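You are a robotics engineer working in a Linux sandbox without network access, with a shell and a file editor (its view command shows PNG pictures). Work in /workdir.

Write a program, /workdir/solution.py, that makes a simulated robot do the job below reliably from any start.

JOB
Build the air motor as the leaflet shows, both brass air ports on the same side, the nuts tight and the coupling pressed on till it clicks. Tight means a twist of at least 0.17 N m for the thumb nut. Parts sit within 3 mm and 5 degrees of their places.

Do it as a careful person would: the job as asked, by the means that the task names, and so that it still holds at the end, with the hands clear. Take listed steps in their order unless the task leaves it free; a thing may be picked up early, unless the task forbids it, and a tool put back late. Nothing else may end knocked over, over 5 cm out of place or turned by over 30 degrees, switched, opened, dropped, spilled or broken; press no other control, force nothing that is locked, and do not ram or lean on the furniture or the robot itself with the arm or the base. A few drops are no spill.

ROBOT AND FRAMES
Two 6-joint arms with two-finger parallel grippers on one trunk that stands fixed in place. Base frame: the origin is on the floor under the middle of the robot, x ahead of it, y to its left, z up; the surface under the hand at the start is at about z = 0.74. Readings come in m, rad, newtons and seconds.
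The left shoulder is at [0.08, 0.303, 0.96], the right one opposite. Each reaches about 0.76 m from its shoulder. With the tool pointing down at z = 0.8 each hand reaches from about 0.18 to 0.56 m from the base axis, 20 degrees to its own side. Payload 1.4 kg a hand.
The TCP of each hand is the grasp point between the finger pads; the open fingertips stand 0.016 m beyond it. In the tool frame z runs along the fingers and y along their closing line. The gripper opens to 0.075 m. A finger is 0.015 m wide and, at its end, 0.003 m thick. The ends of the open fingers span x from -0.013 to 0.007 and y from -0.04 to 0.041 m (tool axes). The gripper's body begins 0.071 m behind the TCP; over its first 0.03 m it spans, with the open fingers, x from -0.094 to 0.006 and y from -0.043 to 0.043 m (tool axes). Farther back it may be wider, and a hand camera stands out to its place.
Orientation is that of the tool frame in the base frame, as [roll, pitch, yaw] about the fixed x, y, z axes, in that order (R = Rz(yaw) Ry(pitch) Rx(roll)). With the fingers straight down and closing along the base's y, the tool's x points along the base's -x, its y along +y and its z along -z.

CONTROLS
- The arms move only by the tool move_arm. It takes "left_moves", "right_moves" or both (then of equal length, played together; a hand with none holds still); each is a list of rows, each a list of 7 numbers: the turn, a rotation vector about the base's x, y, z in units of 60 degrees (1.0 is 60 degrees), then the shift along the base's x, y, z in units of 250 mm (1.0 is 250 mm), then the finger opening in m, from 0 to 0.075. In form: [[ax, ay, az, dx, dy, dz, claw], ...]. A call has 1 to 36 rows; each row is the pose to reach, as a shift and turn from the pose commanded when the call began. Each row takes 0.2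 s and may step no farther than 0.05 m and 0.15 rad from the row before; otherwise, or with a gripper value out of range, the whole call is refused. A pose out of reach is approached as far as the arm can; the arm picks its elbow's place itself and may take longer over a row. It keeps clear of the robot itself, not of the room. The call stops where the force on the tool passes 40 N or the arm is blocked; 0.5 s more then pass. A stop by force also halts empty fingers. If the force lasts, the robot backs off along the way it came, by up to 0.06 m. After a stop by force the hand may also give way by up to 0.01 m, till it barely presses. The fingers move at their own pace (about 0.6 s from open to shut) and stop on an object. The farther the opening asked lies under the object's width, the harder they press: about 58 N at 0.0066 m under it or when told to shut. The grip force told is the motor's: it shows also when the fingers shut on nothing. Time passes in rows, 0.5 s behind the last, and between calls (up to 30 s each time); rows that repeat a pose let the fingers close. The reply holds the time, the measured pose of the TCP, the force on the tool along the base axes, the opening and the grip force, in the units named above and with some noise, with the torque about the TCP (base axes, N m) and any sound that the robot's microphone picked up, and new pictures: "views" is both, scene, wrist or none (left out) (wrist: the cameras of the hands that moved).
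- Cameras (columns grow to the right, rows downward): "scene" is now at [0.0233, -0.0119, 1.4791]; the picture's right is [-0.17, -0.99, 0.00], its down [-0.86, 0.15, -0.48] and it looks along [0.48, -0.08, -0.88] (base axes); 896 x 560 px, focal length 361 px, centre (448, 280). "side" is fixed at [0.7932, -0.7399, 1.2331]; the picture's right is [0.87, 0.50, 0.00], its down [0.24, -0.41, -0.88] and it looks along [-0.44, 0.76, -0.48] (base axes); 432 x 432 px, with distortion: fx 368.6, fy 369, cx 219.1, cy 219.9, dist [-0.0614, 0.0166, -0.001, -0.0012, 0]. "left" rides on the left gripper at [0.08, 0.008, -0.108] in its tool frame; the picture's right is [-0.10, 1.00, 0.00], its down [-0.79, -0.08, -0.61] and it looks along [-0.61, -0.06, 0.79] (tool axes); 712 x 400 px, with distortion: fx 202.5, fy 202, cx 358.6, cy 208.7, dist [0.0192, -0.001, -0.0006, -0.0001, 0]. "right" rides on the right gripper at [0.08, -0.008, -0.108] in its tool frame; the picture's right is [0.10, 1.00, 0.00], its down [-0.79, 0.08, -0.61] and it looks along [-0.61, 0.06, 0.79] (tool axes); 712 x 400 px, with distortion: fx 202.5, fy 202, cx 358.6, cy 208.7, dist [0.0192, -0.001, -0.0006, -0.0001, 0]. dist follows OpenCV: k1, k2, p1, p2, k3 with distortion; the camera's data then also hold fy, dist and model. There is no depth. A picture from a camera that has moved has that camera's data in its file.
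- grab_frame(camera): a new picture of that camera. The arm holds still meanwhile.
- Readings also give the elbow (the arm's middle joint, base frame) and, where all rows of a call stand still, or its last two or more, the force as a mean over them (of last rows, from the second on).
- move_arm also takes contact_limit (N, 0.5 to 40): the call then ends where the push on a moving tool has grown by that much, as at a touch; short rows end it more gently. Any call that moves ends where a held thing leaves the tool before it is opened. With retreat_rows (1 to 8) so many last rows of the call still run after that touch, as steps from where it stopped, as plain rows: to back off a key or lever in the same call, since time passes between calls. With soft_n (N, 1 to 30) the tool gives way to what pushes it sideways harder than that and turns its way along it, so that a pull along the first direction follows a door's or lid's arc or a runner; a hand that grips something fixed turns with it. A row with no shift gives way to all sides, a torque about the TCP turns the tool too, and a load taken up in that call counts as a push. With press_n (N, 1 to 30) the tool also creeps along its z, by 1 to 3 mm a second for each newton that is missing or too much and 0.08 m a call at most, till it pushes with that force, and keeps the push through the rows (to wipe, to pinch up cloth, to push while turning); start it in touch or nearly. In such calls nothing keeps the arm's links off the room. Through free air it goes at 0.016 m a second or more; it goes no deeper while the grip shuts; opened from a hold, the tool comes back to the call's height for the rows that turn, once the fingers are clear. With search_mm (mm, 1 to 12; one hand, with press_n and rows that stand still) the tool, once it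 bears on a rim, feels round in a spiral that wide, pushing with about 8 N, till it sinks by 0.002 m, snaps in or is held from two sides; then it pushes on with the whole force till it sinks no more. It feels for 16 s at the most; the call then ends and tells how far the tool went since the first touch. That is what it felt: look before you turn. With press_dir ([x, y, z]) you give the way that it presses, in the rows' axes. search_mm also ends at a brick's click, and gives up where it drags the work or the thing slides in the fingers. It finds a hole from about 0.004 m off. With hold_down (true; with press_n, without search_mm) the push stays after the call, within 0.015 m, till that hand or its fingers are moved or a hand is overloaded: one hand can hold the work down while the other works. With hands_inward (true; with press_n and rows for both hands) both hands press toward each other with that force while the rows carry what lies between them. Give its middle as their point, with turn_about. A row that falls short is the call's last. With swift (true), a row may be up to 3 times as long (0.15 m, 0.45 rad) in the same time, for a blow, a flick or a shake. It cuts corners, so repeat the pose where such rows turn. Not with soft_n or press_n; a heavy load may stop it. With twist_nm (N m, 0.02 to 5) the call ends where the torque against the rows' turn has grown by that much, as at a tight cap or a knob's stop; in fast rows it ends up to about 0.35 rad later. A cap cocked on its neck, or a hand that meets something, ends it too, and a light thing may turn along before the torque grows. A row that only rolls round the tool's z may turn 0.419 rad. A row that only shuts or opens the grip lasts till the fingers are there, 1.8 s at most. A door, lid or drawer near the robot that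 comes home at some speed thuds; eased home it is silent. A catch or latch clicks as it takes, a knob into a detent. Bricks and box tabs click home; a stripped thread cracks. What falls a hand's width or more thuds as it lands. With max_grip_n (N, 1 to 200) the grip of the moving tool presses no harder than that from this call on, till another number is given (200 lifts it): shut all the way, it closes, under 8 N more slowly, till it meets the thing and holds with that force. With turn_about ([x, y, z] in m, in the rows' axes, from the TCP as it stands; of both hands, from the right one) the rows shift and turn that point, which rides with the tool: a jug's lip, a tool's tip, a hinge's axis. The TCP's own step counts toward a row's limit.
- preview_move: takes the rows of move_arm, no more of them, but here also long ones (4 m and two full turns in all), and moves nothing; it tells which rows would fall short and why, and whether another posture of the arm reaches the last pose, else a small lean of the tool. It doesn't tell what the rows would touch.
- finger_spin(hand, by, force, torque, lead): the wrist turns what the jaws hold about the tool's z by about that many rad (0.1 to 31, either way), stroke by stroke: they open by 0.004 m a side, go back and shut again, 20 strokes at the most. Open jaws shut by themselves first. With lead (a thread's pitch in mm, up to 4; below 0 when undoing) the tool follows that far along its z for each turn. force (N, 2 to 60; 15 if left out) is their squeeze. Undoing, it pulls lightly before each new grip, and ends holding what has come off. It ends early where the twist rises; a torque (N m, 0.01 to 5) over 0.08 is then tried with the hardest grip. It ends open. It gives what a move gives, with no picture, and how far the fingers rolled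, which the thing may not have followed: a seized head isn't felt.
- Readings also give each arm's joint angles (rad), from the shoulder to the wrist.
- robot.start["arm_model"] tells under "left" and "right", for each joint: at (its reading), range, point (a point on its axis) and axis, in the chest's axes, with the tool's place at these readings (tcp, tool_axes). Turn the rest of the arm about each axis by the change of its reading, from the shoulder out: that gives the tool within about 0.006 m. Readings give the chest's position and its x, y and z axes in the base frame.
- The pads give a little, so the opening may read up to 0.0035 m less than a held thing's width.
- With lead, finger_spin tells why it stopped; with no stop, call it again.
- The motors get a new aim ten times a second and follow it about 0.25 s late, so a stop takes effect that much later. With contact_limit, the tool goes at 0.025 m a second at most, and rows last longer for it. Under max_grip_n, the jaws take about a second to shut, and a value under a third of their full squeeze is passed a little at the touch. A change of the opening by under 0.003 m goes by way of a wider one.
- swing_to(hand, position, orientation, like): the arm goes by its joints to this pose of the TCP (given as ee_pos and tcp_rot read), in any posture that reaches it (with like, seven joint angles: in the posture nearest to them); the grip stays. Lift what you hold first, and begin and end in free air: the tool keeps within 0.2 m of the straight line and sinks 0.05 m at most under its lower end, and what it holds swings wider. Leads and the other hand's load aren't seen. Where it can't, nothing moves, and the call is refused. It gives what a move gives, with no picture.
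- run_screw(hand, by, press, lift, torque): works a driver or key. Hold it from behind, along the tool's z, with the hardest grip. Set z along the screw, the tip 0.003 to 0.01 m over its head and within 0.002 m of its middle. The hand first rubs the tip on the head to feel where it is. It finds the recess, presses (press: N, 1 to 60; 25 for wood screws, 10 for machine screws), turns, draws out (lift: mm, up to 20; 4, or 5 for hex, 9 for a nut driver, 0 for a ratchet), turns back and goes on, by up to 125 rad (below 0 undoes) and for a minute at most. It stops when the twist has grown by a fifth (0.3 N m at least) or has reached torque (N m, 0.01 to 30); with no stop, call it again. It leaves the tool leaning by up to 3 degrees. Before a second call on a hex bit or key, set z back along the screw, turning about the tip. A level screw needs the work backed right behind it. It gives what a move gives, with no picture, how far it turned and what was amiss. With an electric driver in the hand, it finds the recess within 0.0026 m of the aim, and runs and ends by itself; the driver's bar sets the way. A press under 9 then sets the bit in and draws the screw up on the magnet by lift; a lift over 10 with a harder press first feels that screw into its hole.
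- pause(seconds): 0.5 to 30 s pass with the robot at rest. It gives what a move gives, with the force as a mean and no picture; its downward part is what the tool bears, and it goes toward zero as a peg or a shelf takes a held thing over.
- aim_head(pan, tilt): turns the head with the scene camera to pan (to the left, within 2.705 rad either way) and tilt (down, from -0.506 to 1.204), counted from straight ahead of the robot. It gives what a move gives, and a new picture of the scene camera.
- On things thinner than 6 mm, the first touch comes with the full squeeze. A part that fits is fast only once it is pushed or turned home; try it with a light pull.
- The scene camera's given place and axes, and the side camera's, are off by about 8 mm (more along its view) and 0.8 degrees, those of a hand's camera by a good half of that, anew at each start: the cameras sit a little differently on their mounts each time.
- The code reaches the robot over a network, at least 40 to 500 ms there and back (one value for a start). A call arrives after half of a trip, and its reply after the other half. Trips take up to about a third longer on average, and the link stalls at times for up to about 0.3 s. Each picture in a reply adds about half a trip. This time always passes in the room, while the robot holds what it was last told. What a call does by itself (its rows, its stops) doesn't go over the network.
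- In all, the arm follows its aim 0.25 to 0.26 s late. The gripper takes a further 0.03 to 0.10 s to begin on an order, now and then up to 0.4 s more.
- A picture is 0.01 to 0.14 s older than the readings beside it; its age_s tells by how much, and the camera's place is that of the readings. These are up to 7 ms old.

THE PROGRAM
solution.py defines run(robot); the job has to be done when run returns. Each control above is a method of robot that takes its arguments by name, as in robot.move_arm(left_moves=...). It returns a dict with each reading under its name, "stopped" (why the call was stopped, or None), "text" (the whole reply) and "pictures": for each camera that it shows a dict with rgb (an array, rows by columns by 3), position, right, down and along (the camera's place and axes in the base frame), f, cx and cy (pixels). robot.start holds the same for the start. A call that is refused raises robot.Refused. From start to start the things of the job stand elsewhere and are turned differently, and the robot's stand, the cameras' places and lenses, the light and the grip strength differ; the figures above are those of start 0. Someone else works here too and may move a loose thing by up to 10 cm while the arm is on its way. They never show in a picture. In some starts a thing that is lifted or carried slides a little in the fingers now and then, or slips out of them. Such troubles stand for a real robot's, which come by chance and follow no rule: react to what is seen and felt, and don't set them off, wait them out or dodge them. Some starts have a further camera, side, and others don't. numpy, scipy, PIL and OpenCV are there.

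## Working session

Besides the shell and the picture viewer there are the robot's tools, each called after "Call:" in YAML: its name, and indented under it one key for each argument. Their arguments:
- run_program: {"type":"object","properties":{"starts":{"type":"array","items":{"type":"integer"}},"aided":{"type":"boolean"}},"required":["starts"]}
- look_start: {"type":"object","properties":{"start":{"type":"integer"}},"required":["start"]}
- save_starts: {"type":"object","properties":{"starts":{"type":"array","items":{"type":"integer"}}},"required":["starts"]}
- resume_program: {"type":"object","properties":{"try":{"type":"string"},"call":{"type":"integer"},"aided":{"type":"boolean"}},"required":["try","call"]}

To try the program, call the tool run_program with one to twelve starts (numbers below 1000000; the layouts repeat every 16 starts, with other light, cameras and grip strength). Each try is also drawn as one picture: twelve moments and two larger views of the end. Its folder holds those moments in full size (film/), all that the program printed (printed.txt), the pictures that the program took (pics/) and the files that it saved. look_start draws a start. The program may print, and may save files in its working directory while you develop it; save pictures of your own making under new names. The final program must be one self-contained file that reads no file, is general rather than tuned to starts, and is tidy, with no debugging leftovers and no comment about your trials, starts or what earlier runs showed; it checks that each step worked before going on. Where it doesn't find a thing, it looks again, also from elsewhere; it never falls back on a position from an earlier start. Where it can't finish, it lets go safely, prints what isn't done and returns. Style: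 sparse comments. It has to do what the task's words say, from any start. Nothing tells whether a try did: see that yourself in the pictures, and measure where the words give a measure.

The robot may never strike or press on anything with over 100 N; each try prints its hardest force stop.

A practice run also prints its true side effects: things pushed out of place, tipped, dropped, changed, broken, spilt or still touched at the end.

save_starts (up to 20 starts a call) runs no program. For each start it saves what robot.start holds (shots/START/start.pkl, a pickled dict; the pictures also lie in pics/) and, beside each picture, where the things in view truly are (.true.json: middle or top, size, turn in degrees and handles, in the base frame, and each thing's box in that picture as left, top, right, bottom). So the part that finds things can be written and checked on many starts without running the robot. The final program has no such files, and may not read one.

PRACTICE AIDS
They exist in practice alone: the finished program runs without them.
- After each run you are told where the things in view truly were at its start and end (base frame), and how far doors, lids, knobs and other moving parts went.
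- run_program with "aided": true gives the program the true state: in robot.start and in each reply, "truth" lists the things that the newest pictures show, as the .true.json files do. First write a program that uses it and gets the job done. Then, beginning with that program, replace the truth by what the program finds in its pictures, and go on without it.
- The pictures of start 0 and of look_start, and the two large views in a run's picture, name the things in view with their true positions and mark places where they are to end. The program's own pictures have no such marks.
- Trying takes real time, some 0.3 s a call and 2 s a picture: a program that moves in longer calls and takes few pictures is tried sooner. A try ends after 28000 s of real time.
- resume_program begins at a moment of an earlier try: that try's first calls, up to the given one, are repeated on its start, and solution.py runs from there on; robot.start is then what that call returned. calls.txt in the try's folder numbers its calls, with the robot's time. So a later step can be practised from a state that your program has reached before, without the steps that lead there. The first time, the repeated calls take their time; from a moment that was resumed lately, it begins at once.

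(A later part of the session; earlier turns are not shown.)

```bash
cd /workdir && cat src/a_geom.py src/b_shapes.py src/c_vision.py
```

```text
"""Builds the air motor with two arms.

Every part is a small edge model. One Kalman filter holds the errors of both arms, the camera mounts
and the poses of all parts, and is corrected by fitting the models to the pictures.
"""
import cv2
import numpy as np
from scipy.spatial import ConvexHull
from scipy.spatial.transform import Rotation

MM = 1e-3
DEG = np.pi / 180
TABLE = 0.74
UP = np.array([0.0, 0.0, 1.0])
DOWN = np.diag([-1.0, 1.0, -1.0])


# ---------------------------------------------------------------- poses

def rot(v):
    return cv2.Rodrigues(np.asarray(v, float))[0]


def rotvec(R):
    v = np.array([R[2, 1] - R[1, 2], R[0, 2] - R[2, 0], R[1, 0] - R[0, 1]]) / 2
    c = (np.trace(R) - 1) / 2
    return v / np.sinc(np.arctan2(norm(v), c) / np.pi) if c > -0.9 else Rotation.from_matrix(R).as_rotvec()


def rx(a):
    return rot([a, 0, 0])


def ry(a):
    return rot([0, a, 0])


def rz(a):
    return rot([0, 0, a])


def pose(R=None, p=(0, 0, 0)):
    T = np.eye(4)
    T[:3, 3] = p
    if R is not None:
        T[:3, :3] = R
    return T


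def inv(T):
    return pose(T[:3, :3].T, -T[:3, :3].T @ T[:3, 3])


def apply(T, P):
    return np.asarray(P) @ T[:3, :3].T + T[:3, 3]


def shifted(T, d):
    return pose(T[:3, :3], T[:3, 3] + d)


def nudge(T, d):
    return T @ pose(rot(d[3:]), d[:3])


def twist(A, B):
    D = inv(A) @ B
    return np.r_[D[:3, 3], rotvec(D[:3, :3])]


def blend(A, B, t):
    return nudge(A, t * twist(A, B))


def adjoint(T):
    A = np.zeros((6, 6))
    A[:3, :3] = A[3:, 3:] = T[:3, :3]
    A[:3, 3:] = np.cross(T[:3, 3], T[:3, :3].T).T
    return A


def norm(v):
    return np.linalg.norm(v, axis=-1)


def unit(v):
    return v / np.maximum(norm(v), 1e-12)[..., None]


def wrap(a, period=2 * np.pi):
    return (a + period / 2) % period - period / 2


def heading(T):
    return np.arctan2(T[1, 0], T[0, 0])


def lean(T):
    return np.arccos(np.clip(T[2, 2], -1, 1))


def ramp(x, lo, hi):
    return np.clip((x - lo) / (hi - lo), 0, 1)


def spread(mm, deg):
    """Standard deviations of a pose; each argument is one number or three."""
    return np.r_[np.broadcast_to(mm, 3) * MM, np.broadcast_to(deg, 3) * DEG]


# ---------------------------------------------------------------- arm kinematics

SHOULDER = {"left": np.array([0.06, 0.3, 0.96]), "right": np.array([0.06, -0.3, 0.96])}
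UPPER, FORE, WRIST, HAND = 0.264, np.array([0.245, 0, 0.06]), 0.074, np.array([0.044, 0, 0.1663])
CRANK = np.arctan2(FORE[2], FORE[0])
Q_MIN = np.array([-2.5, -1.536, CRANK + 0.12, -1.536, -1.536, -2.059])
Q_MAX = np.array([2.5, 2.059, 3.054, 1.536, 1.536, 2.059])


def chain(side, q):
    """Tool pose, and a point on and the direction of each joint axis."""
    A = rz(q[0])
    shoulder = SHOULDER[side] + 0.02 * A[:, 0]
    elbow = shoulder + A @ ry(q[1]) @ [0, 0, UPPER]
    wrist = elbow + A @ ry(q[1] + q[2] - np.pi / 2) @ FORE
    B = A @ ry(q[1] + q[2] + q[3] - np.pi)
    centre = wrist - WRIST * B[:, 2]
    R = B @ rx(q[4]) @ rz(q[5]) @ DOWN
    points = np.array([SHOULDER[side], shoulder, elbow, wrist, centre, centre])
    axes = np.array([UP, A[:, 1], A[:, 1], A[:, 1], B[:, 0], -R[:, 2]])
    return pose(R, centre + R @ HAND), points, axes


def forward(side, q):
    return chain(side, q)[0]


def jacobian(side, q):
    T, points, axes = chain(side, q)
    return np.hstack([np.cross(axes, T[:3, 3] - points) @ T[:3, :3], axes @ T[:3, :3]]).T


def joints(side, T):
    """Joint angles for a tool pose, or None if it is too far away."""
    W = T[:3, 3] - T[:3, :3] @ HAND - SHOULDER[side]
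    turn = np.arctan2(W[1], W[0])
    M = rz(-turn) @ T[:3, :3] @ DOWN
    pitch = np.arctan2(M[0, 2], M[2, 2])
    r, z = np.hypot(W[0], W[1]) - 0.02 + WRIST * np.sin(pitch), W[2] + WRIST * np.cos(pitch)
    fore = np.hypot(FORE[0], FORE[2])
    c = (r * r + z * z - UPPER ** 2 - fore ** 2) / (2 * UPPER * fore)
    if abs(c) > 1:
        return None
    bend = np.arccos(c)
    lift = np.arctan2(r, z) - np.arctan2(fore * np.sin(bend), UPPER + fore * c)
    return np.array([turn, lift, bend + CRANK, pitch + np.pi - lift - bend - CRANK,
                     -np.arcsin(np.clip(M[1, 2], -1, 1)), np.arctan2(M[1, 0], M[1, 1])])


def slack(q):
    """How far the nearest joint is from its end; negative if out of reach."""
    return -1.0 if q is None else min((q - Q_MIN).min(), (Q_MAX - q).min())


def trunk_room(side, T):
    """How far the hand is from the space that the robot keeps free round its trunk and shoulder."""
    P, radius = apply(T, [[-0.035, 0, -0.031], [0.061, 0, -0.111]]), np.array([0.09, 0.061])
    trunk = norm(np.maximum(P[:, ::2] - [0.145, 0.825], 0))
    return (np.minimum(trunk, norm(P - SHOULDER[side]) - [0.058, 0.046]) - radius).min()


def tool_axes(yaw, tilt=0.0):
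    """Fingers down, then leaning by tilt toward the heading yaw; they close across that heading."""
    return rz(yaw) @ ry(-tilt) @ DOWN


# ---------------------------------------------------------------- edge models (sizes in mm)

def hull(discs, step=1.2):
    """Evenly spaced points and normals on the convex hull of discs (x, y, r)."""
    d = np.array(discs, float)
    a = (np.arange(721) + 0.5) * np.pi / 360
    N = np.c_[np.cos(a), np.sin(a)]
    k = (N @ d[:, :2].T + d[:, 2]).argmax(1)
    P = d[k, :2] + N * d[k, 2:]
    s = np.r_[0, np.cumsum(norm(np.diff(P, axis=0)))]
    n = max(12, int(s[-1] / step))
    t = (np.arange(n) + 0.5) * s[-1] / n
    P, N = (np.c_[np.interp(t, s, A[:, 0]), np.interp(t, s, A[:, 1])] for A in (P, N))
    return P, unit(N)


def disc(r, x=0, y=0):
    return [(x, y, r)]


def box(x0, x1, y0, y1, r=0.2):
    return [(x, y, r) for x in (x0 + r, x1 - r) for y in (y0 + r, y1 - r)]


class Solid:
    def blocks(self, P, eye):
        """Which of the lines from the points P to the eye pass through this solid."""
        d = eye - P
        length = norm(d)
        d = d / length[:, None] + 1e-9
        a, b = (self.low - P) / d, (self.high - P) / d
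        t0 = np.maximum(np.minimum(a, b).max(1), 0.8 * MM)
        t1 = np.minimum(np.maximum(a, b).min(1), length - 0.03)
        hit = t1 > t0
        if hit.any():
            t0, t1 = t0[hit, None], t1[hit, None]
            t = t0 + (t1 - t0) * np.linspace(0, 1, int((t1 - t0).max() / (1.5 * MM)) + 2)
            hit[hit] = self.inside(P[hit, None] + d[hit, None] * t[..., None]).any(1)
        return hit


class Shape(Solid):
    """Upright prisms (outline, bottom, top, edge radius) less holes, with painted rings and upright edges."""
    CELL = 0.25
    QUADRANTS = np.array([(-1, -1), (-1, 1), (1, -1), (1, 1)])

    def __init__(self, colour, solids, holes=(), rings=(), creases=(), lumps=(), period=0.0, step=1.2):
        self.colour, self.solids, self.period = colour, solids, period
        filled = [*solids, *lumps]
        rim = np.vstack([hull(p[0])[0] for p in filled])
        self.levels = np.unique([z for p in (*filled, *holes) for z in p[1:3]])
        self.low = np.r_[rim.min(0) - 1.5, self.levels[0]] * MM
        self.high = np.r_[rim.max(0) + 1.5, self.levels[-1]] * MM
        self.height, self.radius = self.high[2], norm(rim).max() * MM
        self.middle = np.array([0, 0, np.mean(max(solids, key=lambda p: p[0][0][2])[1:3]) * MM])
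        self.span = np.hypot(self.radius, max(self.middle[2], self.height - self.middle[2]))
        nx, ny = ((self.high - self.low)[:2] / MM / self.CELL).astype(int) + 1
        self.grid = np.zeros((len(self.levels) + 1, ny, nx), np.uint8)
        for value, group in ((1, filled), (0, holes)):
            for discs, z0, z1, _ in group:
                polygon = np.round((hull(discs, 0.3)[0] - self.low[:2] / MM) / self.CELL * 16).astype(np.int32)
                for i in np.nonzero((self.levels[:-1] >= z0) & (self.levels[1:] <= z1))[0]:
                    cv2.fillPoly(self.grid[i + 1], [polygon], value, shift=4)
        self.core = np.array([cv2.erode(g, np.ones((3, 3), np.uint8)) for g in self.grid])
        self.blobs = [np.array([[x, y, z] for x, y in hull(p[0], 4)[0] for z in p[1:3]]) * MM for p in solids]
        self.skin = np.vstack([self.surface(*p[:3], 2.6 * step) for p in filled]) * MM
        self.corners = self.skin[ConvexHull(self.skin).vertices]

        # Rows: point, normals of the two faces, edge radius, kind (0 hollow, 1 proud, 2 painted).
        rows = []
        for discs, z0, z1, radius in (*solids, *holes):
            P, N = hull(discs, step)
            N = np.c_[N, np.zeros(len(P))]
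            for z in (z0, z1):
                X = np.c_[P, np.full(len(P), z)]
                full = np.array([self.inside((X + 0.5 * a * N + 0.3 * b * UP) * MM, self.grid)
                                 for a, b in self.QUADRANTS]).T
                count, away = full.sum(1), -(full @ self.QUADRANTS)
                rows.append(np.c_[X * MM, N * away[:, :1], UP * away[:, 1:], (count == 1) * radius * MM,
                                  count == 1][count % 2 == 1])
        for discs, z in rings:
            rows.append([[x * MM, y * MM, z * MM, *n, 0, *UP, 0, 2] for (x, y), n in zip(*hull(discs, step))])
        for (x, y), z0, z1, a, b in creases:
            rows.append([[x * MM, y * MM, z * MM, *a, 0, *b, 0, 0.3 * MM, 1] for z in np.arange(z0 + 1, z1, 2.4)])
        self.rims = np.vstack(rows)

    @staticmethod
    def surface(discs, z0, z1, step):
        rim = hull(discs, step)[0]
        middle = rim.mean(0)
        wall = [np.c_[rim, np.full(len(rim), z)] for z in np.linspace(z0, z1, int((z1 - z0) / (1.5 * step)) + 2)]
        top = [np.c_[middle + k * (rim[::2] - middle), np.full(len(rim[::2]), z1)] for k in (0.35, 0.7)]
        return np.vstack(wall + top)

    def inside(self, P, grid=None):
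        grid = self.core if grid is None else grid
        ix, iy = (np.clip(((P[..., k] - self.low[k]) / (MM * self.CELL) + 0.5).astype(int), 0, grid.shape[2 - k] - 1)
                  for k in (0, 1))
        return grid[np.searchsorted(self.levels, P[..., 2] / MM), iy, ix] > 0

    def edges(self, eye):
        """Rows of point, tangent, outward normal and weight for the edges that face the eye."""
        X, A, B, radius, kind = np.split(self.rims, [3, 6, 9, 10], axis=1)
        a, b = (((eye - X) * N).sum(1, keepdims=True) for N in (A, B))
        contour = (kind == 1) & (a * b < 0)
        facing = np.where(kind == 1, (a > 0) | (b > 0), (b > 0) & ((a > 0) | (kind == 2)))
        out = unit(np.where(contour, A * np.abs(b) + B * np.abs(a), A + B))
        weight = facing * np.where(contour | (kind == 2), 1, np.where(kind == 1, 0.35, 0.15))
        rows = [np.hstack([X + radius * (out - A - B), np.cross(A, B), out, weight, X + 0.1 * MM * out])]
        for discs, z0, z1, _ in self.solids:
            d = np.array(discs, float)
            e = eye[:2] / MM - d[:, :2]
            if (norm(e) < d[:, 2] + 2).any():
                continue
            z = np.linspace(z0 + 1, z1 - 1, max(2, round((z1 - z0) / 1.7)))
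            for sign in (-1, 1):
                angle = np.arctan2(e[:, 1], e[:, 0]) + sign * np.arccos(d[:, 2] / norm(e))
                k = (sign * wrap(angle - angle[0])).argmax() if len(d) == 1 else self.outermost(d, angle, eye)
                n = np.array([np.cos(angle[k]), np.sin(angle[k]), 0])
                Q = (np.r_[d[k, :2], 0] + d[k, 2] * n + np.outer(z, UP)) * MM
                real = self.inside(Q - 0.4 * MM * n, self.grid) & ~self.inside(Q + 0.5 * MM * n, self.grid)
                rows.append(np.c_[Q, np.tile(np.r_[UP, n], (len(z), 1)), real, Q + 0.1 * MM * n])
        rows = np.vstack(rows)
        return rows[rows[:, 9] > 0]

    @staticmethod
    def outermost(discs, angle, eye):
        N = np.c_[np.cos(angle), np.sin(angle)]
        return (N @ discs[:, :2].T + discs[:, 2] - (N @ eye[:2] / MM)[:, None]).max(1).argmin()


def block(xs, ys, zs):
    return [(x, y, z) for x in xs for y in ys for z in zs]


class Gripper(Solid):
    """The hand in its tool frame. Finger points are (x, distance from the pad's plane, z)."""
    INNER = np.array([(6, 0, 16), (-5.8, 0.1, 15.8), (-23.9, 0.3, -6), (-49.3, 2.3, -35), (-70, 3, -58)]) * MM
    OUTER = np.array([(6, 2.9, 16), (7.2, 7, -12.2), (8.8, 18.4, -43.6), (7, 27, -58)]) * MM
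    SECTIONS = [block((-6, 6), (0, 3), [16]), block((-29, 7.2), (0, 7), [-12]), block((-52, 8.5), (1, 17), [-38]),
                block((-74, 8.5), (2, 27), [-58]), block((-90, 8.5), (2, 27), [-70])]
    FINGER = [np.array(a + b) * MM for a, b in zip(SECTIONS, SECTIONS[1:])]
    BODY = [np.array(b) * MM for b in (block((-94, 7), (-48, 48), (-66, -101)), block((-84, -4), (-40, 40), (-101, -215)),
                                       block((63, 97), (-25, 25), (-93, -130)), block((0, 70), (-16, 16), (-108, -135)))]
    FACES = [np.unique(ConvexHull(piece).equations.round(6), axis=0) for piece in FINGER + BODY]
    colour, middle, span = None, np.array([-0.04, 0, -0.07]), 0.13
    low, high = np.array([-0.097, -0.07, -0.17]), np.array([0.012, 0.07, 0.018])

    def __init__(self):
        self.gap = 0.075

    @classmethod
    def pieces(cls, gap):
        return [(p + [0, gap / 2, 0]) * [1, s, 1] for p in cls.FINGER for s in (-1, 1)] + cls.BODY

    @classmethod
    def distance(cls, P, gap, fingers=True):
        """How near the points, given in the tool frame, come to the hand."""
        P = P[(np.abs(P - [0, 0, -0.1]) < [0.125, 0.095, 0.145]).all(1)]
        if not len(P):
            return 0.03
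        Q = np.c_[P[:, 0], np.abs(P[:, 1]) - gap / 2, P[:, 2]]
        return min(0.03, *(((Q if i < len(cls.FINGER) else P) @ f[:, :3].T + f[:, 3]).max(1).min()
                           for i, f in enumerate(cls.FACES) if fingers or i >= len(cls.FINGER)))

    def inside(self, P):
        x, y, z = P[..., 0], np.abs(P[..., 1]) - self.gap / 2, P[..., 2]
        back = np.interp(-z, -self.INNER[1:, 2], self.INNER[1:, 0])
        front, thick = (np.interp(-z, -self.OUTER[:, 2], self.OUTER[:, k]) for k in (0, 1))
        finger = (z < 0.017) & (x > back - MM) & (x < front + MM) & (y > -0.8 * MM) & (y < thick + MM)
        body = (z < -0.056) & (y < np.maximum(0.029, 0.047 - self.gap / 2)) & ((z > -0.105) | (y < 0.035 - self.gap / 2))
        return finger | body

    def edges(self, eye):
        rows = []
        for sign in (-1, 1):
            for line, out in ((self.INNER, -1), (self.OUTER, 1), (np.array([self.INNER[0], self.OUTER[0]]), 0)):
                line = line * [1, sign, 1] + [0, sign * self.gap / 2, 0]
                normal = np.array([0, sign * out, 1 - abs(out)])
                if out < 0 and sign * eye[1] > self.gap / 2 - 0.006:
                    continue
                for a, b in zip(line, line[1:]):
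                    for t in np.linspace(0.15, 0.85, int(np.clip(norm(b - a) / (1.5 * MM), 2, 10))):
                        p = a + t * (b - a)
                        if p[2] > (-0.045 if out > 0 else -0.022):
                            rows.append([*p, *unit(b - a), *normal, 1 if out else 3, *p])
        return np.array(rows)


def rotor_shape():
    ways = [np.array(u) for u in ((1, 0), (0, 1), (-1, 0), (0, -1))]
    slots = [box(7, 20, -1.8, 1.8), box(-20, -7, -1.8, 1.8), box(-1.8, 1.8, 7, 20), box(-1.8, 1.8, -20, -7)]
    creases = [(17.9 * u + 1.8 * s * u[::-1], 9, 48.2, u, -s * u[::-1]) for u in ways for s in (-1, 1)]
    return Shape("metal", [(disc(4.9), 0, 9, 0.8), (disc(18), 9, 48.2, 0.5), (disc(4.9), 48.2, 77.2, 1)],
                 [(s, 9, 48.2, 0.3) for s in slots], creases=creases, period=np.pi / 2)


LEMON = [(0, 0, 27), (32, 0, 8), (-32, 0, 8)]
STUDS = (-32, 32)
SHAPES = {
    "base": Shape("metal", [(LEMON, 0, 16, 0.6), *((disc(2.9, x), 16, 82, 0.8) for x in STUDS)],
                  [(disc(13.15), 8, 16, 0.5), (disc(6), 0, 8, 0.3)], lumps=[(box(-5, 5, -30, -26), 3, 13, 0)],
                  period=2 * np.pi),
    "cylinder": Shape("green", [(LEMON, 0, 40, 0.6)],
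                      [(disc(20.6, 0, 2), 0, 40, 0.5), *((disc(3.45, x), 0, 40, 0.5) for x in STUDS)],
                      lumps=[(box(-6, 6, -30, -26), 14, 26, 0)], period=2 * np.pi),
    "plate": Shape("dark", [(LEMON, 0, 14, 0.6)],
                   [(disc(13.05), 6, 14, 0.5), (disc(5.7), 0, 6, 0.3), *((disc(3.65, x), 0, 14, 0.5) for x in STUDS)],
                   period=np.pi),
    "rotor": rotor_shape(),
    "nut": Shape("yellow", [(disc(6.9), 0, 14.2, 0.5), (disc(12.1), 14.2, 26, 0.6)], [(disc(3.1), 0, 26, 0.5)]),
    "coupling": Shape("blue", [(disc(10.9), 0, 24.4, 0.6), (disc(7.5), 24.4, 32, 0.6)]),
    "bearing": Shape("red", [(disc(12.8), 0, 8, 0.6)], [(disc(5.4), 0, 8, 0.6)], rings=[(disc(7.1), 8), (disc(11.9), 8)]),
    "vane": Shape("orange", [(box(-5.45, 5.45, -1.5, 1.5, 0.4), 0, 39, 0.4)], period=np.pi),
    "vane rack": Shape("white", [(box(-20, 20, -86, 86, 0.5), 0, 6, 0.5), (box(-11, 11, -72, 72, 0.5), 6, 18, 0.3)],
                       step=2.5, period=np.pi),
    "bearing rack": Shape("white", [(box(-25, 25, -85, 85, 0.5), 0, 16, 0.5)], [(disc(6, 0, 55), 4, 16, 0.3)],
                          lumps=[(disc(r, 0, y), z0, z1, 0) for y in (-5, -55) for r, z0, z1 in ((6, 16, 26), (4, 26, 32))],
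                          step=2.5, period=2 * np.pi),
}
# ---------------------------------------------------------------- pictures

HUES = {"green": (-128, 30, 0.12), "yellow": (-78, 20, 0.22), "orange": (-40, 20, 0.2),
        "red": (-3, 20, 0.2), "blue": (127, 28, 0.36)}


class View:
    """One picture, taken by the camera frame `camera`."""

    def __init__(self, picture, camera):
        self.camera, self.rgb = camera, picture["rgb"]
        self.f = np.array([picture["f"], picture.get("fy", picture["f"])])
        self.c = np.array([picture["cx"], picture["cy"]]) - 0.4
        self.k = np.array(picture.get("dist", np.zeros(5)), float)
        self.size = np.array(self.rgb.shape[1::-1])
        ycc = cv2.cvtColor(self.rgb, cv2.COLOR_RGB2YCrCb).astype(np.float32) * np.float32([1, 1.3, 1.3])
        self.image = cv2.GaussianBlur(ycc, (0, 0), 0.5)
        self.maps = {}

    def pixels(self, C):
        p = np.clip(C[..., :2] / np.maximum(C[..., 2:], 1e-3), -3, 3)
        x, y = p[..., 0], p[..., 1]
        r = x * x + y * y
        k1, k2, p1, p2, _ = self.k
        g = 1 + k1 * r + k2 * r * r
        return self.c + self.f * np.stack([x * g + 2 * p1 * x * y + p2 * (r + 2 * x * x),
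                                           y * g + p1 * (r + 2 * y * y) + 2 * p2 * x * y], -1)

    def project(self, P):
        return self.pixels(apply(inv(self.camera.pose()), P))

    def within(self, uv, border=3):
        return (uv > border).all(-1) & (uv < self.size - 1 - border).all(-1)

    def on_plane(self, uv, z):
        """Where the rays of these pixels meet the level z."""
        uv = np.asarray(uv, float)
        ray = np.concatenate([(uv - self.c) / self.f, np.ones(uv.shape[:-1] + (1,))], -1)
        for _ in range(4):
            ray[..., :2] += (uv - self.pixels(ray)) / self.f
        T = self.camera.pose()
        ray = ray @ T[:3, :3].T
        return T[:3, 3] + ray * ((z - T[2, 3]) / np.minimum(ray[..., 2:], -1e-3))

    def sample(self, image, uv, how=cv2.INTER_LINEAR):
        uv = np.atleast_2d(uv).astype(np.float32)
        return cv2.remap(image, uv[..., 0], uv[..., 1], how, borderMode=cv2.BORDER_REPLICATE)

    def colour(self, name):
        """How much each pixel looks like that material, judged against the bench's own colour."""
        if not self.maps:
            log = np.log(cv2.GaussianBlur(self.rgb.astype(np.float32), (0, 0), 0.6) + 10)
            tone = np.dstack([log[..., 0] - log[..., 1], log[..., 2] - log[..., 1], log[..., 1]])
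            uv = np.mgrid[4:self.size[0]:6, 4:self.size[1]:6].reshape(2, -1).T
            P, t = self.on_plane(uv, TABLE), tone[uv[:, 1], uv[:, 0]]
            t = t[(P[:, 0] > 0.2) & (P[:, 0] < 0.75) & (np.abs(P[:, 1]) < 0.55) & (t[:, 2] > np.log(60))]
            t = t[(t[:, 1] - t[:, 0] < 0.6) & (t[:, 1] - t[:, 0] > np.quantile(t[:, 1] - t[:, 0], 0.7) - 0.08)] \
                if len(t) > 50 else t
            bench = np.median(t, 0) if len(t) > 50 else np.array([-0.1, 0.14, np.log(140)])
            a, b, light = np.moveaxis(tone - bench.astype(np.float32), 2, 0)
            self.tone = a, b, light
            hue, strength = np.degrees(np.arctan2(b + 0.13, a - 0.1)), np.hypot(b + 0.13, a - 0.1)
            for key, (middle, width, least) in HUES.items():
                self.maps[key] = (ramp(np.abs(wrap(hue - middle, 360)), width * 1.2, width * 0.7)
                                  * ramp(strength, least * 0.7, least * 1.3))
            plain = ramp(sum(self.maps.values()), 0.6, 0.1)
            grey = ramp(a - b, 0.06, 0.15) * plain
            self.maps["brass"] = ramp(np.abs(wrap(hue + 72, 360)), 36, 26) * ramp(strength, 0.13, 0.25)
            self.maps["bench"] = ramp(a - b, 0.16, 0.1)
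            self.maps["dark"] = ramp(light, -0.55, -0.85) * plain
            self.maps["white"] = grey * ramp(light, 0.08, 0.25)
            self.maps["grey"] = grey * (1 - self.maps["dark"])
            self.maps["metal"] = self.maps["grey"] * (1 - 0.7 * self.maps["white"])
        return self.maps[name].astype(np.float32)

    def responses(self):
        """Edge strength for eight directions of the edge's normal, blurred for the coarse search."""
        if not hasattr(self, "oriented"):
            image = cv2.GaussianBlur(self.image, (0, 0), 0.7)
            gx, gy = cv2.Sobel(image, -1, 1, 0, scale=1 / 8), cv2.Sobel(image, -1, 0, 1, scale=1 / 8)
            xx, xy, yy = ((u * v) @ np.ones(3, np.float32) for u, v in ((gx, gx), (gx, gy), (gy, gy)))
            maps = []
            for a in np.arange(8) * np.pi / 4:
                m = np.maximum(np.float32(np.cos(a)) * (xx - yy) + np.float32(2 * np.sin(a)) * xy, 0) / (xx + yy + 9)
                m = m * m
                maps.append(cv2.GaussianBlur(m - 0.5 * cv2.blur(m, (13, 13)), (0, 0), 0.9))
            self.oriented = np.pad(np.array(maps), ((0, 0), (PAD, PAD), (PAD, PAD)))
        return self.oriented

    def edges_near(self, uv, normal, sigma):
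        """Offset along the normal, and strength, of the likeliest edge at each point."""
        reach = np.ceil(2.5 * sigma + 1)
        t = np.arange(-reach - 0.5, reach + 0.51, 0.5)
        line, along = uv[:, None] + normal[:, None] * t[:, None], (normal[:, ::-1] * [1, -1])[:, None]
        profile = sum(self.sample(self.image, line + k * along, cv2.INTER_CUBIC) for k in (-0.8, 0, 0.8)) / 3
        g = norm(profile[:, 2:] - profile[:, :-2])
        t, mid = t[2:-2], g[:, 1:-1]
        score = ((mid >= g[:, :-2]) & (mid > g[:, 2:])) * np.sqrt(mid) * np.exp(-0.5 * (t / sigma) ** 2)
        k, i = score.argmax(1), np.arange(len(uv))
        a, b, c = g[i, k], g[i, k + 1], g[i, k + 2]
        offset = t[k] + np.clip(0.25 * (a - c) / np.minimum(a - 2 * b + c, -1e-6), -0.3, 0.3)
        return offset, np.where(score.max(1) > 0, b, 0)


PAD = 64


class Outline:
    """The edge points of a body that one view shows, with the body's expected pose rel in that view."""

    def __init__(self, view, body, others, where=None):
        self.view, self.body, shape = view, body, body.shape
        camera, T = view.camera.pose(), body.pose() if where is None else where
        self.rel, eye = inv(camera) @ T, apply(inv(T), camera[:3, 3])
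        e = shape.edges(eye)
        if isinstance(shape, Shape):
            e = e[~shape.blocks(e[:, 10:], eye)]
        total = e[:, 9].sum() + 1e-9
        C = apply(self.rel, e[:, :3])
        e = e[(C[:, 2] > 0.02) & view.within(view.pixels(C))]
        for other in others:
            if other is not body and len(e):
                U = inv(other.pose()) @ T
                a, b = apply(U, shape.middle) - other.shape.middle, apply(U, eye) - other.shape.middle
                nearest = a + (b - a) * np.clip(a @ (a - b) / ((b - a) @ (b - a)), 0, 1)
                if norm(nearest) < shape.span + other.shape.span:
                    e = e[~other.shape.blocks(apply(U, e[:, 10:]), apply(U, eye))]
        self.P, self.tangent, self.out, self.weight = e[:, :3], e[:, 3:6], e[:, 6:9], e[:, 9]
        self.seen = self.weight.sum() / total
        self.size = self.linear(self.rel)[3].sum() if len(e) else 0

    def linear(self, rel):
        """Pixels, edge normals, their change with the body's pose, and weights."""
        C = apply(rel, self.P)
        uv = self.view.pixels(C)
        D = (self.view.pixels(C[:, None] + 1e-5 * rel[:3, :3].T) - uv[:, None]) / 1e-5
        t = np.einsum("nji,nj->ni", D, self.tangent)
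        normal = unit(t[:, ::-1] * [1, -1])
        g = np.einsum("nji,ni->nj", D, normal)
        sign = np.where((g * self.out).sum(1) < 0, -1, 1)[:, None]
        weight = self.weight * np.minimum(1, norm(t) * 0.8 * MM) * self.view.within(uv)
        return uv, normal * sign, np.c_[g, np.cross(self.P, g)] * sign, weight

    def measure(self, rel, sigma):
        """Information matrix and vector on the pose at rel, and the share of edges found there."""
        uv, normal, J, weight = self.linear(rel)
        offset, strength = self.view.edges_near(uv, normal, sigma)
        clear = strength ** 2 / (strength ** 2 + 20)
        share = (weight * clear / (1 + (offset / 0.9) ** 4)).sum() / (weight.sum() + 1e-9)
        w = weight * clear / (1 + (offset / (0.6 * sigma)) ** 2) ** 1.5 / 0.8 ** 2
        # Blur makes a thing look a little fatter or thinner; that unknown is taken out.
        J = np.c_[J, self.weight >= 1]
        H, b = J.T @ (J * w[:, None]), J.T @ (w * offset)
        k = H[:6, 6] / (H[6, 6] + 1 / 0.2 ** 2)
        return H[:6, :6] - np.outer(k, H[6, :6]), b[:6] - k * b[6], share

    def settle(self, rel, prior, sigmas):
        """The best pose near rel, given the inverse covariance around the expected pose."""
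        for sigma in sigmas:
            H, b, share = self.measure(rel, sigma)
            rel = nudge(rel, np.linalg.solve(H + prior, b - prior @ twist(self.rel, rel)))
        return rel, share

    def tint(self, rel, reach=0):
        """How well the body's colour fills its outline, for each shift up to reach pixels."""
        shape = self.body.shape
        if shape.colour is None:
            return np.zeros((2 * reach + 1, 2 * reach + 1), np.float32)
        polygons = [self.view.pixels(apply(rel, blob)) for blob in shape.blobs]
        uv = np.vstack(polygons)
        lo = np.clip(uv.min(0) - 6, 0, self.view.size - 2).astype(int)
        hi = np.clip(uv.max(0) + 7, lo + 1, self.view.size).astype(int)
        mask = np.zeros((hi - lo)[::-1], np.uint8)
        for p in polygons:
            cv2.fillConvexPoly(mask, cv2.convexHull(np.round((p - lo) * 8).astype(np.int32)), 1, shift=3)
        ring = cv2.dilate(mask, np.ones((9, 9), np.uint8)) - cv2.dilate(mask, np.ones((3, 3), np.uint8))
        kernel = mask / (mask.sum() + 1.0) - 0.7 * ring / (ring.sum() + 1.0)
        area = np.pad(self.view.colour(shape.colour), reach)[lo[1]:hi[1] + 2 * reach, lo[0]:hi[0] + 2 * reach]
        return cv2.matchTemplate(area, kernel.astype(np.float32), cv2.TM_CCORR)

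    def search(self, cov, keep=3):
        """Likely poses within the covariance, as (score, pose), by sliding the outline over the picture."""
        uv, normal, J, weight = self.linear(self.rel)
        centre = np.average(self.P, 0, weight + 1e-9)
        at = self.view.pixels(apply(self.rel, centre))
        G = np.array([self.view.pixels(apply(nudge(self.rel, d), centre)) - at for d in np.eye(6) * 1e-5]).T / 1e-5
        S = G @ cov @ G.T + 0.3 * np.eye(2)
        K = cov @ G.T @ np.linalg.inv(S)
        root = np.linalg.cholesky(cov - K @ G @ cov + 1e-12 * np.eye(6))
        size, ways = np.linalg.eigh((J @ root).T @ (J @ root * weight[:, None]) / (weight.sum() + 1e-9))
        steps = [np.linspace(-2, 2, 2 * n + 1) * (n > 0)
                 for n in np.minimum(np.sqrt(np.maximum(size, 0)) * 2 / 1.6, [0, 0, 0, 1, 2, 5]).astype(int)]
        trials = np.array(np.meshgrid(*steps)).reshape(6, -1).T
        trials = trials[np.argsort(norm(trials))[:45]]
        reach = int(np.clip(3 * np.sqrt(np.linalg.eigvalsh(S)[1]), 2, PAD - 1))
        shifts = np.moveaxis(np.mgrid[-reach:reach + 1, -reach:reach + 1][::-1], 0, 2)
        ground = 0.5 * self.tint(self.rel, reach) - 0.012 * np.einsum("...i,ij,...j", shifts, np.linalg.inv(S), shifts)
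        pick = np.searchsorted(np.cumsum(weight), (np.arange(110) + 0.5) / 110 * weight.sum())
        pick = np.minimum(pick, len(weight) - 1)
        ways_of = np.round(np.arctan2(normal[pick, 1], normal[pick, 0]) / (np.pi / 8)).astype(int) % 8
        maps, found = self.view.responses(), []
        for trial in trials:
            d = root @ ways @ trial
            p = self.view.pixels(apply(nudge(self.rel, d), self.P[pick]))
            p = np.round(np.clip(p, 0, self.view.size - 1)).astype(int) + PAD - reach
            score = sum(maps[k, y:y + 2 * reach + 1, x:x + 2 * reach + 1] for k, (x, y) in zip(ways_of, p))
            score = 1.6 * score / len(pick) + ground - 0.008 * trial @ trial
            i = np.unravel_index(score.argmax(), score.shape)
            found.append((score[i], d, shifts[i]))
        best = []
        for score, d, shift in sorted(found, key=lambda f: -f[0])[:keep]:
            move = K @ shift
            for _ in range(2):
                move += K @ (at + shift - self.view.pixels(apply(nudge(self.rel, d + move), centre)))
            best.append((score, nudge(self.rel, d + move)))
        return best
```

```bash
cd /workdir && cat src/d_filter.py src/e_scene.py src/e_sweep.py
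```

```text
# ---------------------------------------------------------------- the filter

class Filter:
    """Covariance P over all unknowns; x is the correction that is not yet taken into them."""

    def __init__(self):
        self.x, self.P, self.frames = np.zeros(0), np.zeros((0, 0)), []

    def add(self, frame, sd):
        n = len(self.x)
        self.x = np.pad(self.x, (0, len(sd)))
        self.P = np.pad(self.P, (0, len(sd)))
        self.P[n:, n:] = np.diag(np.square(sd))
        self.frames.append(frame)
        return slice(n, n + len(sd))

    def solve(self, terms):
        """Sets x from terms (A, H, z) with H A x = z, and returns the covariance that would follow."""
        if not terms:
            self.x[:] = 0
            return self.P
        A, z = np.vstack([t[0] for t in terms]), np.concatenate([t[2] for t in terms])
        HA = np.vstack([t[1] @ t[0] for t in terms])
        gain = self.P @ A.T @ np.linalg.inv(np.eye(len(z)) + HA @ self.P @ A.T)
        self.x = gain @ z
        P = self.P - gain @ HA @ self.P
        return (P + P.T) / 2

    def commit(self, terms):
        self.P = self.solve(terms)
        for frame in self.frames:
            frame.commit()
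        self.x[:] = 0

    def between(self, a, b):
        """Pose of b in a's frame, and its change with the unknowns."""
        rel = inv(a.pose()) @ b.pose()
        return rel, b.jacobian() - adjoint(inv(rel)) @ a.jacobian()

    def constrain(self, a, b, error, sd):
        """Takes in that error(pose of b in a's frame) is zero, to within sd."""
        rel, A = self.between(a, b)
        e = np.atleast_1d(error(rel))
        D = np.array([np.atleast_1d(error(nudge(rel, d))) - e for d in np.eye(6) * 1e-6]).T / 1e-6
        H = np.diag(1 / np.square(np.broadcast_to(sd, e.shape)))
        self.commit([(D @ A, H, -H @ e)])


class Frame:
    """An uncertain pose relative to a parent frame."""

    def __init__(self, filt, parent, rel, sd, shape=None, name=""):
        self.filter, self.parent, self.rel, self.shape, self.name = filt, parent, rel, shape, name
        self.i = filt.add(self, sd)

    def local(self):
        return nudge(self.rel, self.filter.x[self.i])

    def commit(self):
        self.rel = self.local()

    def pose(self):
        return self.local() if self.parent is None else self.parent.pose() @ self.local()

    def jacobian(self):
        J = np.zeros((6, len(self.filter.x)))
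        if self.parent is not None:
            J = adjoint(inv(self.local())) @ self.parent.jacobian()
        J[:, self.i] += np.eye(6)
        return J

    def loosen(self, sd, axes=None):
        """Adds uncertainty, given in the body's own axes or in those of the world pose `axes`."""
        self.filter.P[self.i, self.i] += self.variance(sd, axes)

    def variance(self, sd, axes=None):
        A = np.eye(6) if axes is None else adjoint(inv(self.pose()) @ axes)
        return A @ np.diag(np.square(sd)) @ A.T

    def turn(self, R):
        A, P = adjoint(pose(R.T)), self.filter.P
        P[self.i] = A @ P[self.i]
        P[:, self.i] = P[:, self.i] @ A.T
        self.rel = self.rel @ pose(R)

    def rides_on(self, other):
        return self is other or isinstance(self.parent, Frame) and self.parent.rides_on(other)

    def reset(self, parent, rel, sd):
        self.parent, self.rel = parent, rel
        self.filter.P[self.i] = self.filter.P[:, self.i] = 0
        self.loosen(sd)

    def attach(self, parent):
        """Hands the frame to another parent without moving it."""
        rel, A = self.filter.between(parent, self)
        P = self.filter.P
        P[self.i] = A @ P
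        P[:, self.i] = P @ A.T
        self.parent, self.rel = parent, rel


def rigid(T):
    u, _, v = np.linalg.svd(T[:3, :3])
    return pose(u @ v, T[:3, 3])


def told_pose(picture):
    return rigid(pose(np.array([picture[k] for k in ("right", "down", "along")]).T, picture["position"]))


def read_pose(reply, side):
    return pose(Rotation.from_euler("xyz", reply[side + "_tcp_rot"]).as_matrix(), reply[side + "_ee_pos"])


class ToolFrame:
    """Where a hand truly is: its reading, plus errors of the joints (fixed, sagging, wandering) and of the mounts."""
    FIXED, SAG, WANDER, SHOULDER, FLANGE = slice(0, 6), slice(6, 10), slice(10, 16), slice(16, 22), slice(22, 28)
    DRIFT = 0.15 * DEG

    def __init__(self, filt, side, reply):
        self.filter, self.side, self.shape, self.name = filt, side, Gripper(), side
        sd = np.r_[np.array([0.8, 1, 1, 3, 3, 3.5, 0.3, 0.3, 0.3, 0.4]) * DEG, [self.DRIFT] * 6,
                   spread(4, 0.6), spread(0.6, 0.5)]
        self.i, self.errors, self.q, self.key = filt.add(self, sd), np.zeros(len(sd)), None, None
        self.errors[self.SAG] = np.array([0.3, 0.25, 0.45, 1.2]) * DEG
        # The arm is set up so that the joint errors shift the tool little in the middle of its range.
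        q = joints(side, pose(DOWN, SHOULDER[side] * [0, 0.7, 0] + [0.38, 0, 0.85]))
        mix = np.eye(len(sd))
        mix[16:19, self.FIXED] = -DOWN @ jacobian(side, q)[:3]
        filt.P[self.i, self.i] = mix @ filt.P[self.i, self.i] @ mix.T
        self.read(reply)

    def read(self, reply):
        self.reading, self.shape.gap = read_pose(reply, self.side), reply[self.side + "_finger_gap"]
        q = joints(self.side, self.reading)
        if q is not None:
            if self.q is not None:
                self.forget(np.exp(-np.abs(q - self.q) / 0.5 - np.abs(q - self.q).max() / 3))
            self.q = q

    def forget(self, stay):
        i, P, stay = np.arange(28)[self.WANDER] + self.i.start, self.filter.P, np.broadcast_to(stay, 6)
        self.errors[self.WANDER] *= stay
        P[i] *= stay[:, None]
        P[:, i] *= stay
        P[i, i] += (1 - stay ** 2) * self.DRIFT ** 2

    def design(self, q):
        T, points, axes = chain(self.side, q)
        hand = apply(T, [-0.04, 0, -0.11])
        levers = [(0.3 * points[2] + 0.4 * points[3] + 0.3 * hand - points[1]) / 0.3,
                  (0.5 * points[3] + 0.4 * hand - 0.9 * points[2]) / 0.25, (hand - points[3]) / 0.1, (hand - points[4]) / 0.1]
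        sag = np.zeros((6, 4))
        sag[1:5] = np.diag([r[0] * a[1] - r[1] * a[0] for r, a in zip(levers, axes[1:])])
        return np.hstack([np.eye(6), sag, np.eye(6)])

    def mounts(self, e):
        shoulder = pose(None, SHOULDER[self.side])
        return nudge(shoulder, e[self.SHOULDER]) @ inv(shoulder), nudge(np.eye(4), e[self.FLANGE])

    def true_pose(self, q):
        e = self.errors + self.filter.x[self.i]
        stand, flange = self.mounts(e)
        return stand @ forward(self.side, q + self.design(q) @ e[:16]) @ flange

    def joints_for(self, T):
        """The joint readings at which the hand is truly at T, and the room left to the joints' ends."""
        stand, flange = self.mounts(self.errors)
        true = joints(self.side, inv(stand) @ T @ inv(flange))
        if slack(true) < -0.2:
            return None, -1.0
        q = true - self.design(true - self.errors[self.FIXED]) @ self.errors[:16]
        return q, min(slack(q), slack(true) + 0.02, 6 * trunk_room(self.side, forward(self.side, q)))

    def pose(self):
        key = self.q.tobytes() + (self.errors + self.filter.x[self.i]).tobytes()
        if key != self.key:
            self.key, self.cached = key, self.true_pose(self.q)
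        return self.cached

    def jacobian(self):
        J = np.zeros((6, len(self.filter.x)))
        J[:, self.i] = np.hstack([jacobian(self.side, self.q) @ self.design(self.q),
                                  adjoint(inv(self.pose()) @ pose(None, SHOULDER[self.side])), np.eye(6)])
        return J

    def commit(self):
        self.errors += self.filter.x[self.i]


def term(filt, outline, rel, sigma):
    """What one outline, fitted at rel, says about the filter's unknowns."""
    now, A = filt.between(outline.view.camera, outline.body)
    H, b, _ = outline.measure(rel, sigma)
    soft = np.linalg.inv(np.eye(6) + H @ np.diag(spread(0.06, 0.1) ** 2))
    return A, soft @ H, soft @ (b + H @ (twist(now, rel) + A @ filt.x))


class Match:
    def __init__(self, outline, rel, prior):
        self.outline = outline
        self.rel, self.share = outline.settle(rel, prior, (2, 1.6, 1.3, 1))
        d = twist(outline.rel, self.rel)
        self.tint, self.surprise = outline.tint(self.rel)[0, 0], d @ prior @ d
        self.merit = self.share + 0.5 * self.tint
        self.score = self.merit - 0.008 * self.surprise
        self.place = outline.view.camera.pose() @ self.rel


def locate(view, body, others, cov, places=(None,)):
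    """The best match of a body near its expected pose, or near one of several; None if it is out of sight."""
    cov = cov + np.diag(spread(0.15, 0.15) ** 2)
    found = []
    for place in places:
        outline = Outline(view, body, others, place)
        if outline.size > 8:
            found += [(score, outline, rel) for score, rel in outline.search(cov, 3 if len(places) == 1 else 1)]
    found.sort(key=lambda f: -f[0])
    return max((Match(outline, rel, np.linalg.inv(cov)) for _, outline, rel in found[:4]),
               key=lambda m: m.score, default=None)


class Scene:
    """All that is known about the bench."""

    def __init__(self):
        self.filter = Filter()
        self.world = Frame(self.filter, None, np.eye(4), np.zeros(6))
        self.things, self.tools, self.walls = [], [], np.zeros((0, 3))

    def add(self, kind, T, sd):
        thing = Frame(self.filter, None, T, sd, SHAPES[kind], kind)
        thing.port = thing.nearest = 0.0
        self.things.append(thing)
        return thing

    def all(self, kind):
        return [t for t in self.things if t.name == kind]

    def cloud(self, near, reach=0.3, without=None):
        clouds = [self.walls]
        for thing in self.things:
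            T = thing.pose()
            if not thing.rides_on(without) and norm(T[:3, 3] - near) < reach + thing.shape.span:
                clouds.append(apply(T, thing.shape.skin))
        P = np.vstack(clouds)
        return P[norm(P - near) < reach]

    def doubt(self, camera, body, P=None):
        A = self.filter.between(camera, body)[1]
        return A @ (self.filter.P if P is None else P) @ A.T

    def has_moved(self, view, thing, freedom):
        """Tries whether a thing is seen better with that much more variance, and if so grants it."""
        others, cov = self.things + self.tools, self.doubt(view.camera, thing)
        near = locate(view, thing, others, cov)
        if near is None or near.share > 0.85 and near.surprise < 8:
            return False
        wide = locate(view, thing, others, cov + freedom)
        d = twist(wide.outline.rel, wide.rel)
        odd = d @ np.linalg.solve(cov + np.diag(spread(0.3, 1) ** 2), d) > 12
        if odd and wide.share > 0.55 and wide.merit > max(0.68, near.merit + 0.05 - 0.004 * near.surprise):
            note("  MOVED", thing.name, f6(d), "%.2f > %.2f" % (wide.merit, near.merit))
            self.filter.P[thing.i, thing.i] += freedom
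            return True
        return False

    def fit(self, view, wanted=(), extra=3):
        """Corrects the filter by one view, from the wanted things and a few landmarks. Returns the matches."""
        filt, others, camera = self.filter, self.things + self.tools, view.camera
        ranked = []
        for thing in self.things:
            if thing in wanted or not isinstance(thing.parent, ToolFrame):
                C = apply(inv(camera.pose()) @ thing.pose(), thing.shape.middle)
                if C[2] > 0.02 and view.within(view.pixels(C), -40):
                    outline = Outline(view, thing, others)
                    if outline.seen > (0.08 if thing in wanted else 0.4):
                        ranked.append((outline.size * outline.seen * DISTINCT.get(thing.shape.colour, 1), thing))
        ranked = [thing for _, thing in sorted(ranked, key=lambda r: -r[0])]
        marks = [thing for thing in ranked if thing not in wanted][:extra]
        terms, P, found = [], filt.P, {}
        for thing in ranked:
            if thing in wanted or thing in marks:
                cov = self.doubt(camera, thing, P)
                match = locate(view, thing, others, cov)
                least = (0.52 if thing in wanted else 0.65) + 0.2 * ramp(np.sqrt(np.trace(cov[:3, :3])), 0.004, 0.015)
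                if match and match.share > 0.42 and match.score > least:
                    found[thing] = match
                    terms.append(term(filt, match.outline, match.rel, 1))
                    P = filt.solve(terms)
        outlines = [Outline(view, thing, others) for thing in found]
        for sigma in (1.3, 1, 1):
            terms = [term(filt, o, filt.between(camera, o.body)[0], sigma) for o in outlines if o.size > 4]
            filt.solve(terms)
        filt.commit(terms)
        for thing in found:
            if thing.name in PORTS:
                thing.port += self.port_sign(view, thing, 1) - self.port_sign(view, thing, -1)
        return found

    def port_sign(self, view, thing, side):
        """Brass seen on one flank of a part, less a share of what a port there would show, in square mm."""
        T, eye, (half, level) = thing.pose() @ pose(np.diag([side, side, 1])), view.camera.pose()[:3, 3], PORTS[thing.name]
        across = np.linspace(-half, half, 5)
        P = apply(T, np.array(block(across, [-30.2], level + across) + block(across, [-29], [level + half + 1.2])) * MM)
        facing = unit(eye - P) @ T[:3, :3]
        area = np.r_[-facing[:25, 1] * 0.16 * half ** 2, facing[25:, 2] * half] * view.within(view.project(P))
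        for other in self.things + self.tools:
            U = inv(T if other is thing else other.pose())
            area *= ~other.shape.blocks(apply(U, P), apply(U, eye))
        rim = view.project(apply(T, np.array(block((-8, 8), (-32, -25), (level - 8, level + 8))) * MM))
        mask = cv2.fillConvexPoly(np.zeros(view.size[::-1], np.uint8), cv2.convexHull(np.round(rim).astype(np.int32)), 1)
        expected, pixel = np.maximum(area, 0).sum(), apply(inv(view.camera.pose()), P[12])[2] / view.f[0] / MM
        brass = (view.colour("brass") * mask).sum() * pixel ** 2
        note("     port", thing.name, side, "brass %.0f expected %.0f pixel %.1f" % (brass, expected, pixel))
        return (min(brass, 0.7 * expected + 5) - 0.2 * expected) / max(pixel, 1)


DISTINCT = {"metal": 0.4, "orange": 0.5, "white": 0.15}
PORTS = {"base": (4, 8), "cylinder": (5, 20)}
# ---------------------------------------------------------------- finding things anywhere on the bench

CELL = 0.004
GRID = np.stack(np.meshgrid(np.arange(0.1, 0.95, CELL), np.arange(-0.72, 0.72, CELL), indexing="ij"), -1)
COUNTS = {"cylinder": 1, "plate": 1, "nut": 2, "coupling": 1, "bearing": 2, "bearing rack": 1, "vane rack": 1,
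          "base": 1, "rotor": 1}


def from_above(view, image, height=0.0):
    """A picture laid out over the grid of the bench."""
    C = apply(inv(view.camera.pose()), np.dstack([GRID, np.full(GRID.shape[:2], TABLE + height)]))
    uv = view.pixels(C)
    return view.sample(image, uv) * (view.within(uv) & (C[..., 2] > 0.03))


def largest(mask):
    count, labels, stats, _ = cv2.connectedComponentsWithStats(mask.astype(np.uint8), connectivity=4)
    return (labels == 1 + stats[1:, 4].argmax() if count > 1 else labels > 0).astype(np.uint8)


def round_kernel(size):
    return cv2.getStructuringElement(cv2.MORPH_ELLIPSE, (int(size / CELL) | 1,) * 2)


def free_bench(view):
    """The part of the grid that is bench top, and points on the leaflet that stands on it."""
    bench = (from_above(view, view.colour("bench")) > 0.5).astype(np.uint8)
    bench = largest(cv2.morphologyEx(bench, cv2.MORPH_OPEN, round_kernel(0.012)))
    rim = max(cv2.findContours(bench, cv2.RETR_EXTERNAL, cv2.CHAIN_APPROX_SIMPLE)[0], key=len)
    bench = cv2.fillPoly(bench, [rim], 1)
    whole = cv2.fillPoly(0 * bench, [cv2.convexHull(rim)], 1)
    notch = (whole > bench) & (GRID[..., 0] > 0.4)
    notch = cv2.morphologyEx(notch.astype(np.uint8), cv2.MORPH_OPEN, round_kernel(0.06))
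    leaflet = largest(notch * cv2.dilate((from_above(view, view.colour("white")) > 0.5).astype(np.uint8), round_kernel(0.1)))
    foot = GRID[leaflet > cv2.erode(leaflet, round_kernel(0.012), borderValue=1)][::3]
    back = np.r_[0.4 * unit(foot.sum(0)), 1]
    walls = np.vstack([np.c_[foot, np.full(len(foot), TABLE)] + h * back for h in np.arange(0, 0.29, 0.02)])
    bench = whole * cv2.morphologyEx(bench, cv2.MORPH_CLOSE, round_kernel(0.1), borderValue=0) > leaflet
    return cv2.erode(bench.astype(np.uint8), round_kernel(0.02)), walls


def in_picture(view, region):
    """The pixels that show a region of the grid."""
    uv = np.stack(np.meshgrid(*(np.arange(1.5, n, 4) for n in view.size)), -1)
    cell = ((view.on_plane(uv, TABLE)[..., :2] - GRID[0, 0]) / CELL).astype(np.float32)
    return cv2.resize(cv2.remap(region.astype(np.float32), cell[..., 1], cell[..., 0], cv2.INTER_LINEAR), view.size)


def peaks(view, shape, others, allowed, count):
    """Places on the bench where the picture has a blob of the shape's colour and size."""
    plain = shape.colour in ("metal", "white")
    image = view.colour("grey" if plain else shape.colour) * in_picture(view, allowed)
    for other in others:
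        if isinstance(other.shape, Shape) and (plain or other.shape.colour == shape.colour):
            for blob in other.shape.blobs:
                rim = cv2.convexHull(np.round(view.project(apply(other.pose(), blob))).astype(np.int32))
                cv2.polylines(cv2.fillConvexPoly(image, rim, 0), [rim], True, 0, 3)
    level = from_above(view, image, 0.022 if shape.colour == "red" else min(shape.middle[2], 0.03))
    width = min(shape.radius, 0.06) / CELL / 1.6
    score = (cv2.GaussianBlur(level, (0, 0), width) - 0.7 * cv2.GaussianBlur(level, (0, 0), 3 * width)) * allowed
    score *= score >= cv2.dilate(score, round_kernel(shape.radius + 0.01))
    found, least = [], max(0.04, 0.2 * score.max())
    while len(found) < count and score.max() > least:
        found.append(GRID[np.unravel_index(score.argmax(), score.shape)])
        score[norm(GRID - found[-1]) < max(0.02, 1.2 * shape.radius)] = 0
    return found


def rests(kind, fallen=False):
    """The ways a thing may lie, as poses over the place of its middle."""
    shape = SHAPES[kind]
    step = 15 * DEG if shape.colour == "white" else 30 * DEG
    poses = [pose(rz(a), UP * TABLE) for a in np.arange(0, shape.period or step, step)]
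    if kind == "bearing":
        poses = [shifted(poses[0], UP * 0.02)]
    return poses


def detect(view, kind, others, allowed, count=4):
    """Matches of a kind of thing within a region, the best first."""
    shape, found = SHAPES[kind], []
    sd = spread([max(4, shape.radius / MM / 8)] * 2 + [0.5], [0.5, 0.5, 4 if shape.colour == "white" else 9])
    body = Frame(Filter(), None, np.eye(4), sd, shape, kind)
    for x, y in peaks(view, shape, others, allowed, count):
        match = locate(view, body, others, np.diag(sd ** 2), [shifted(T, [x, y, 0]) for T in rests(kind)])
        if match and match.share > 0.5 and match.score > 0.75 and all(
                norm(match.place[:3, 3] - m.place[:3, 3]) > 0.012 for m in found):
            found.append(match)
    return sorted(found, key=lambda m: -m.score)
```

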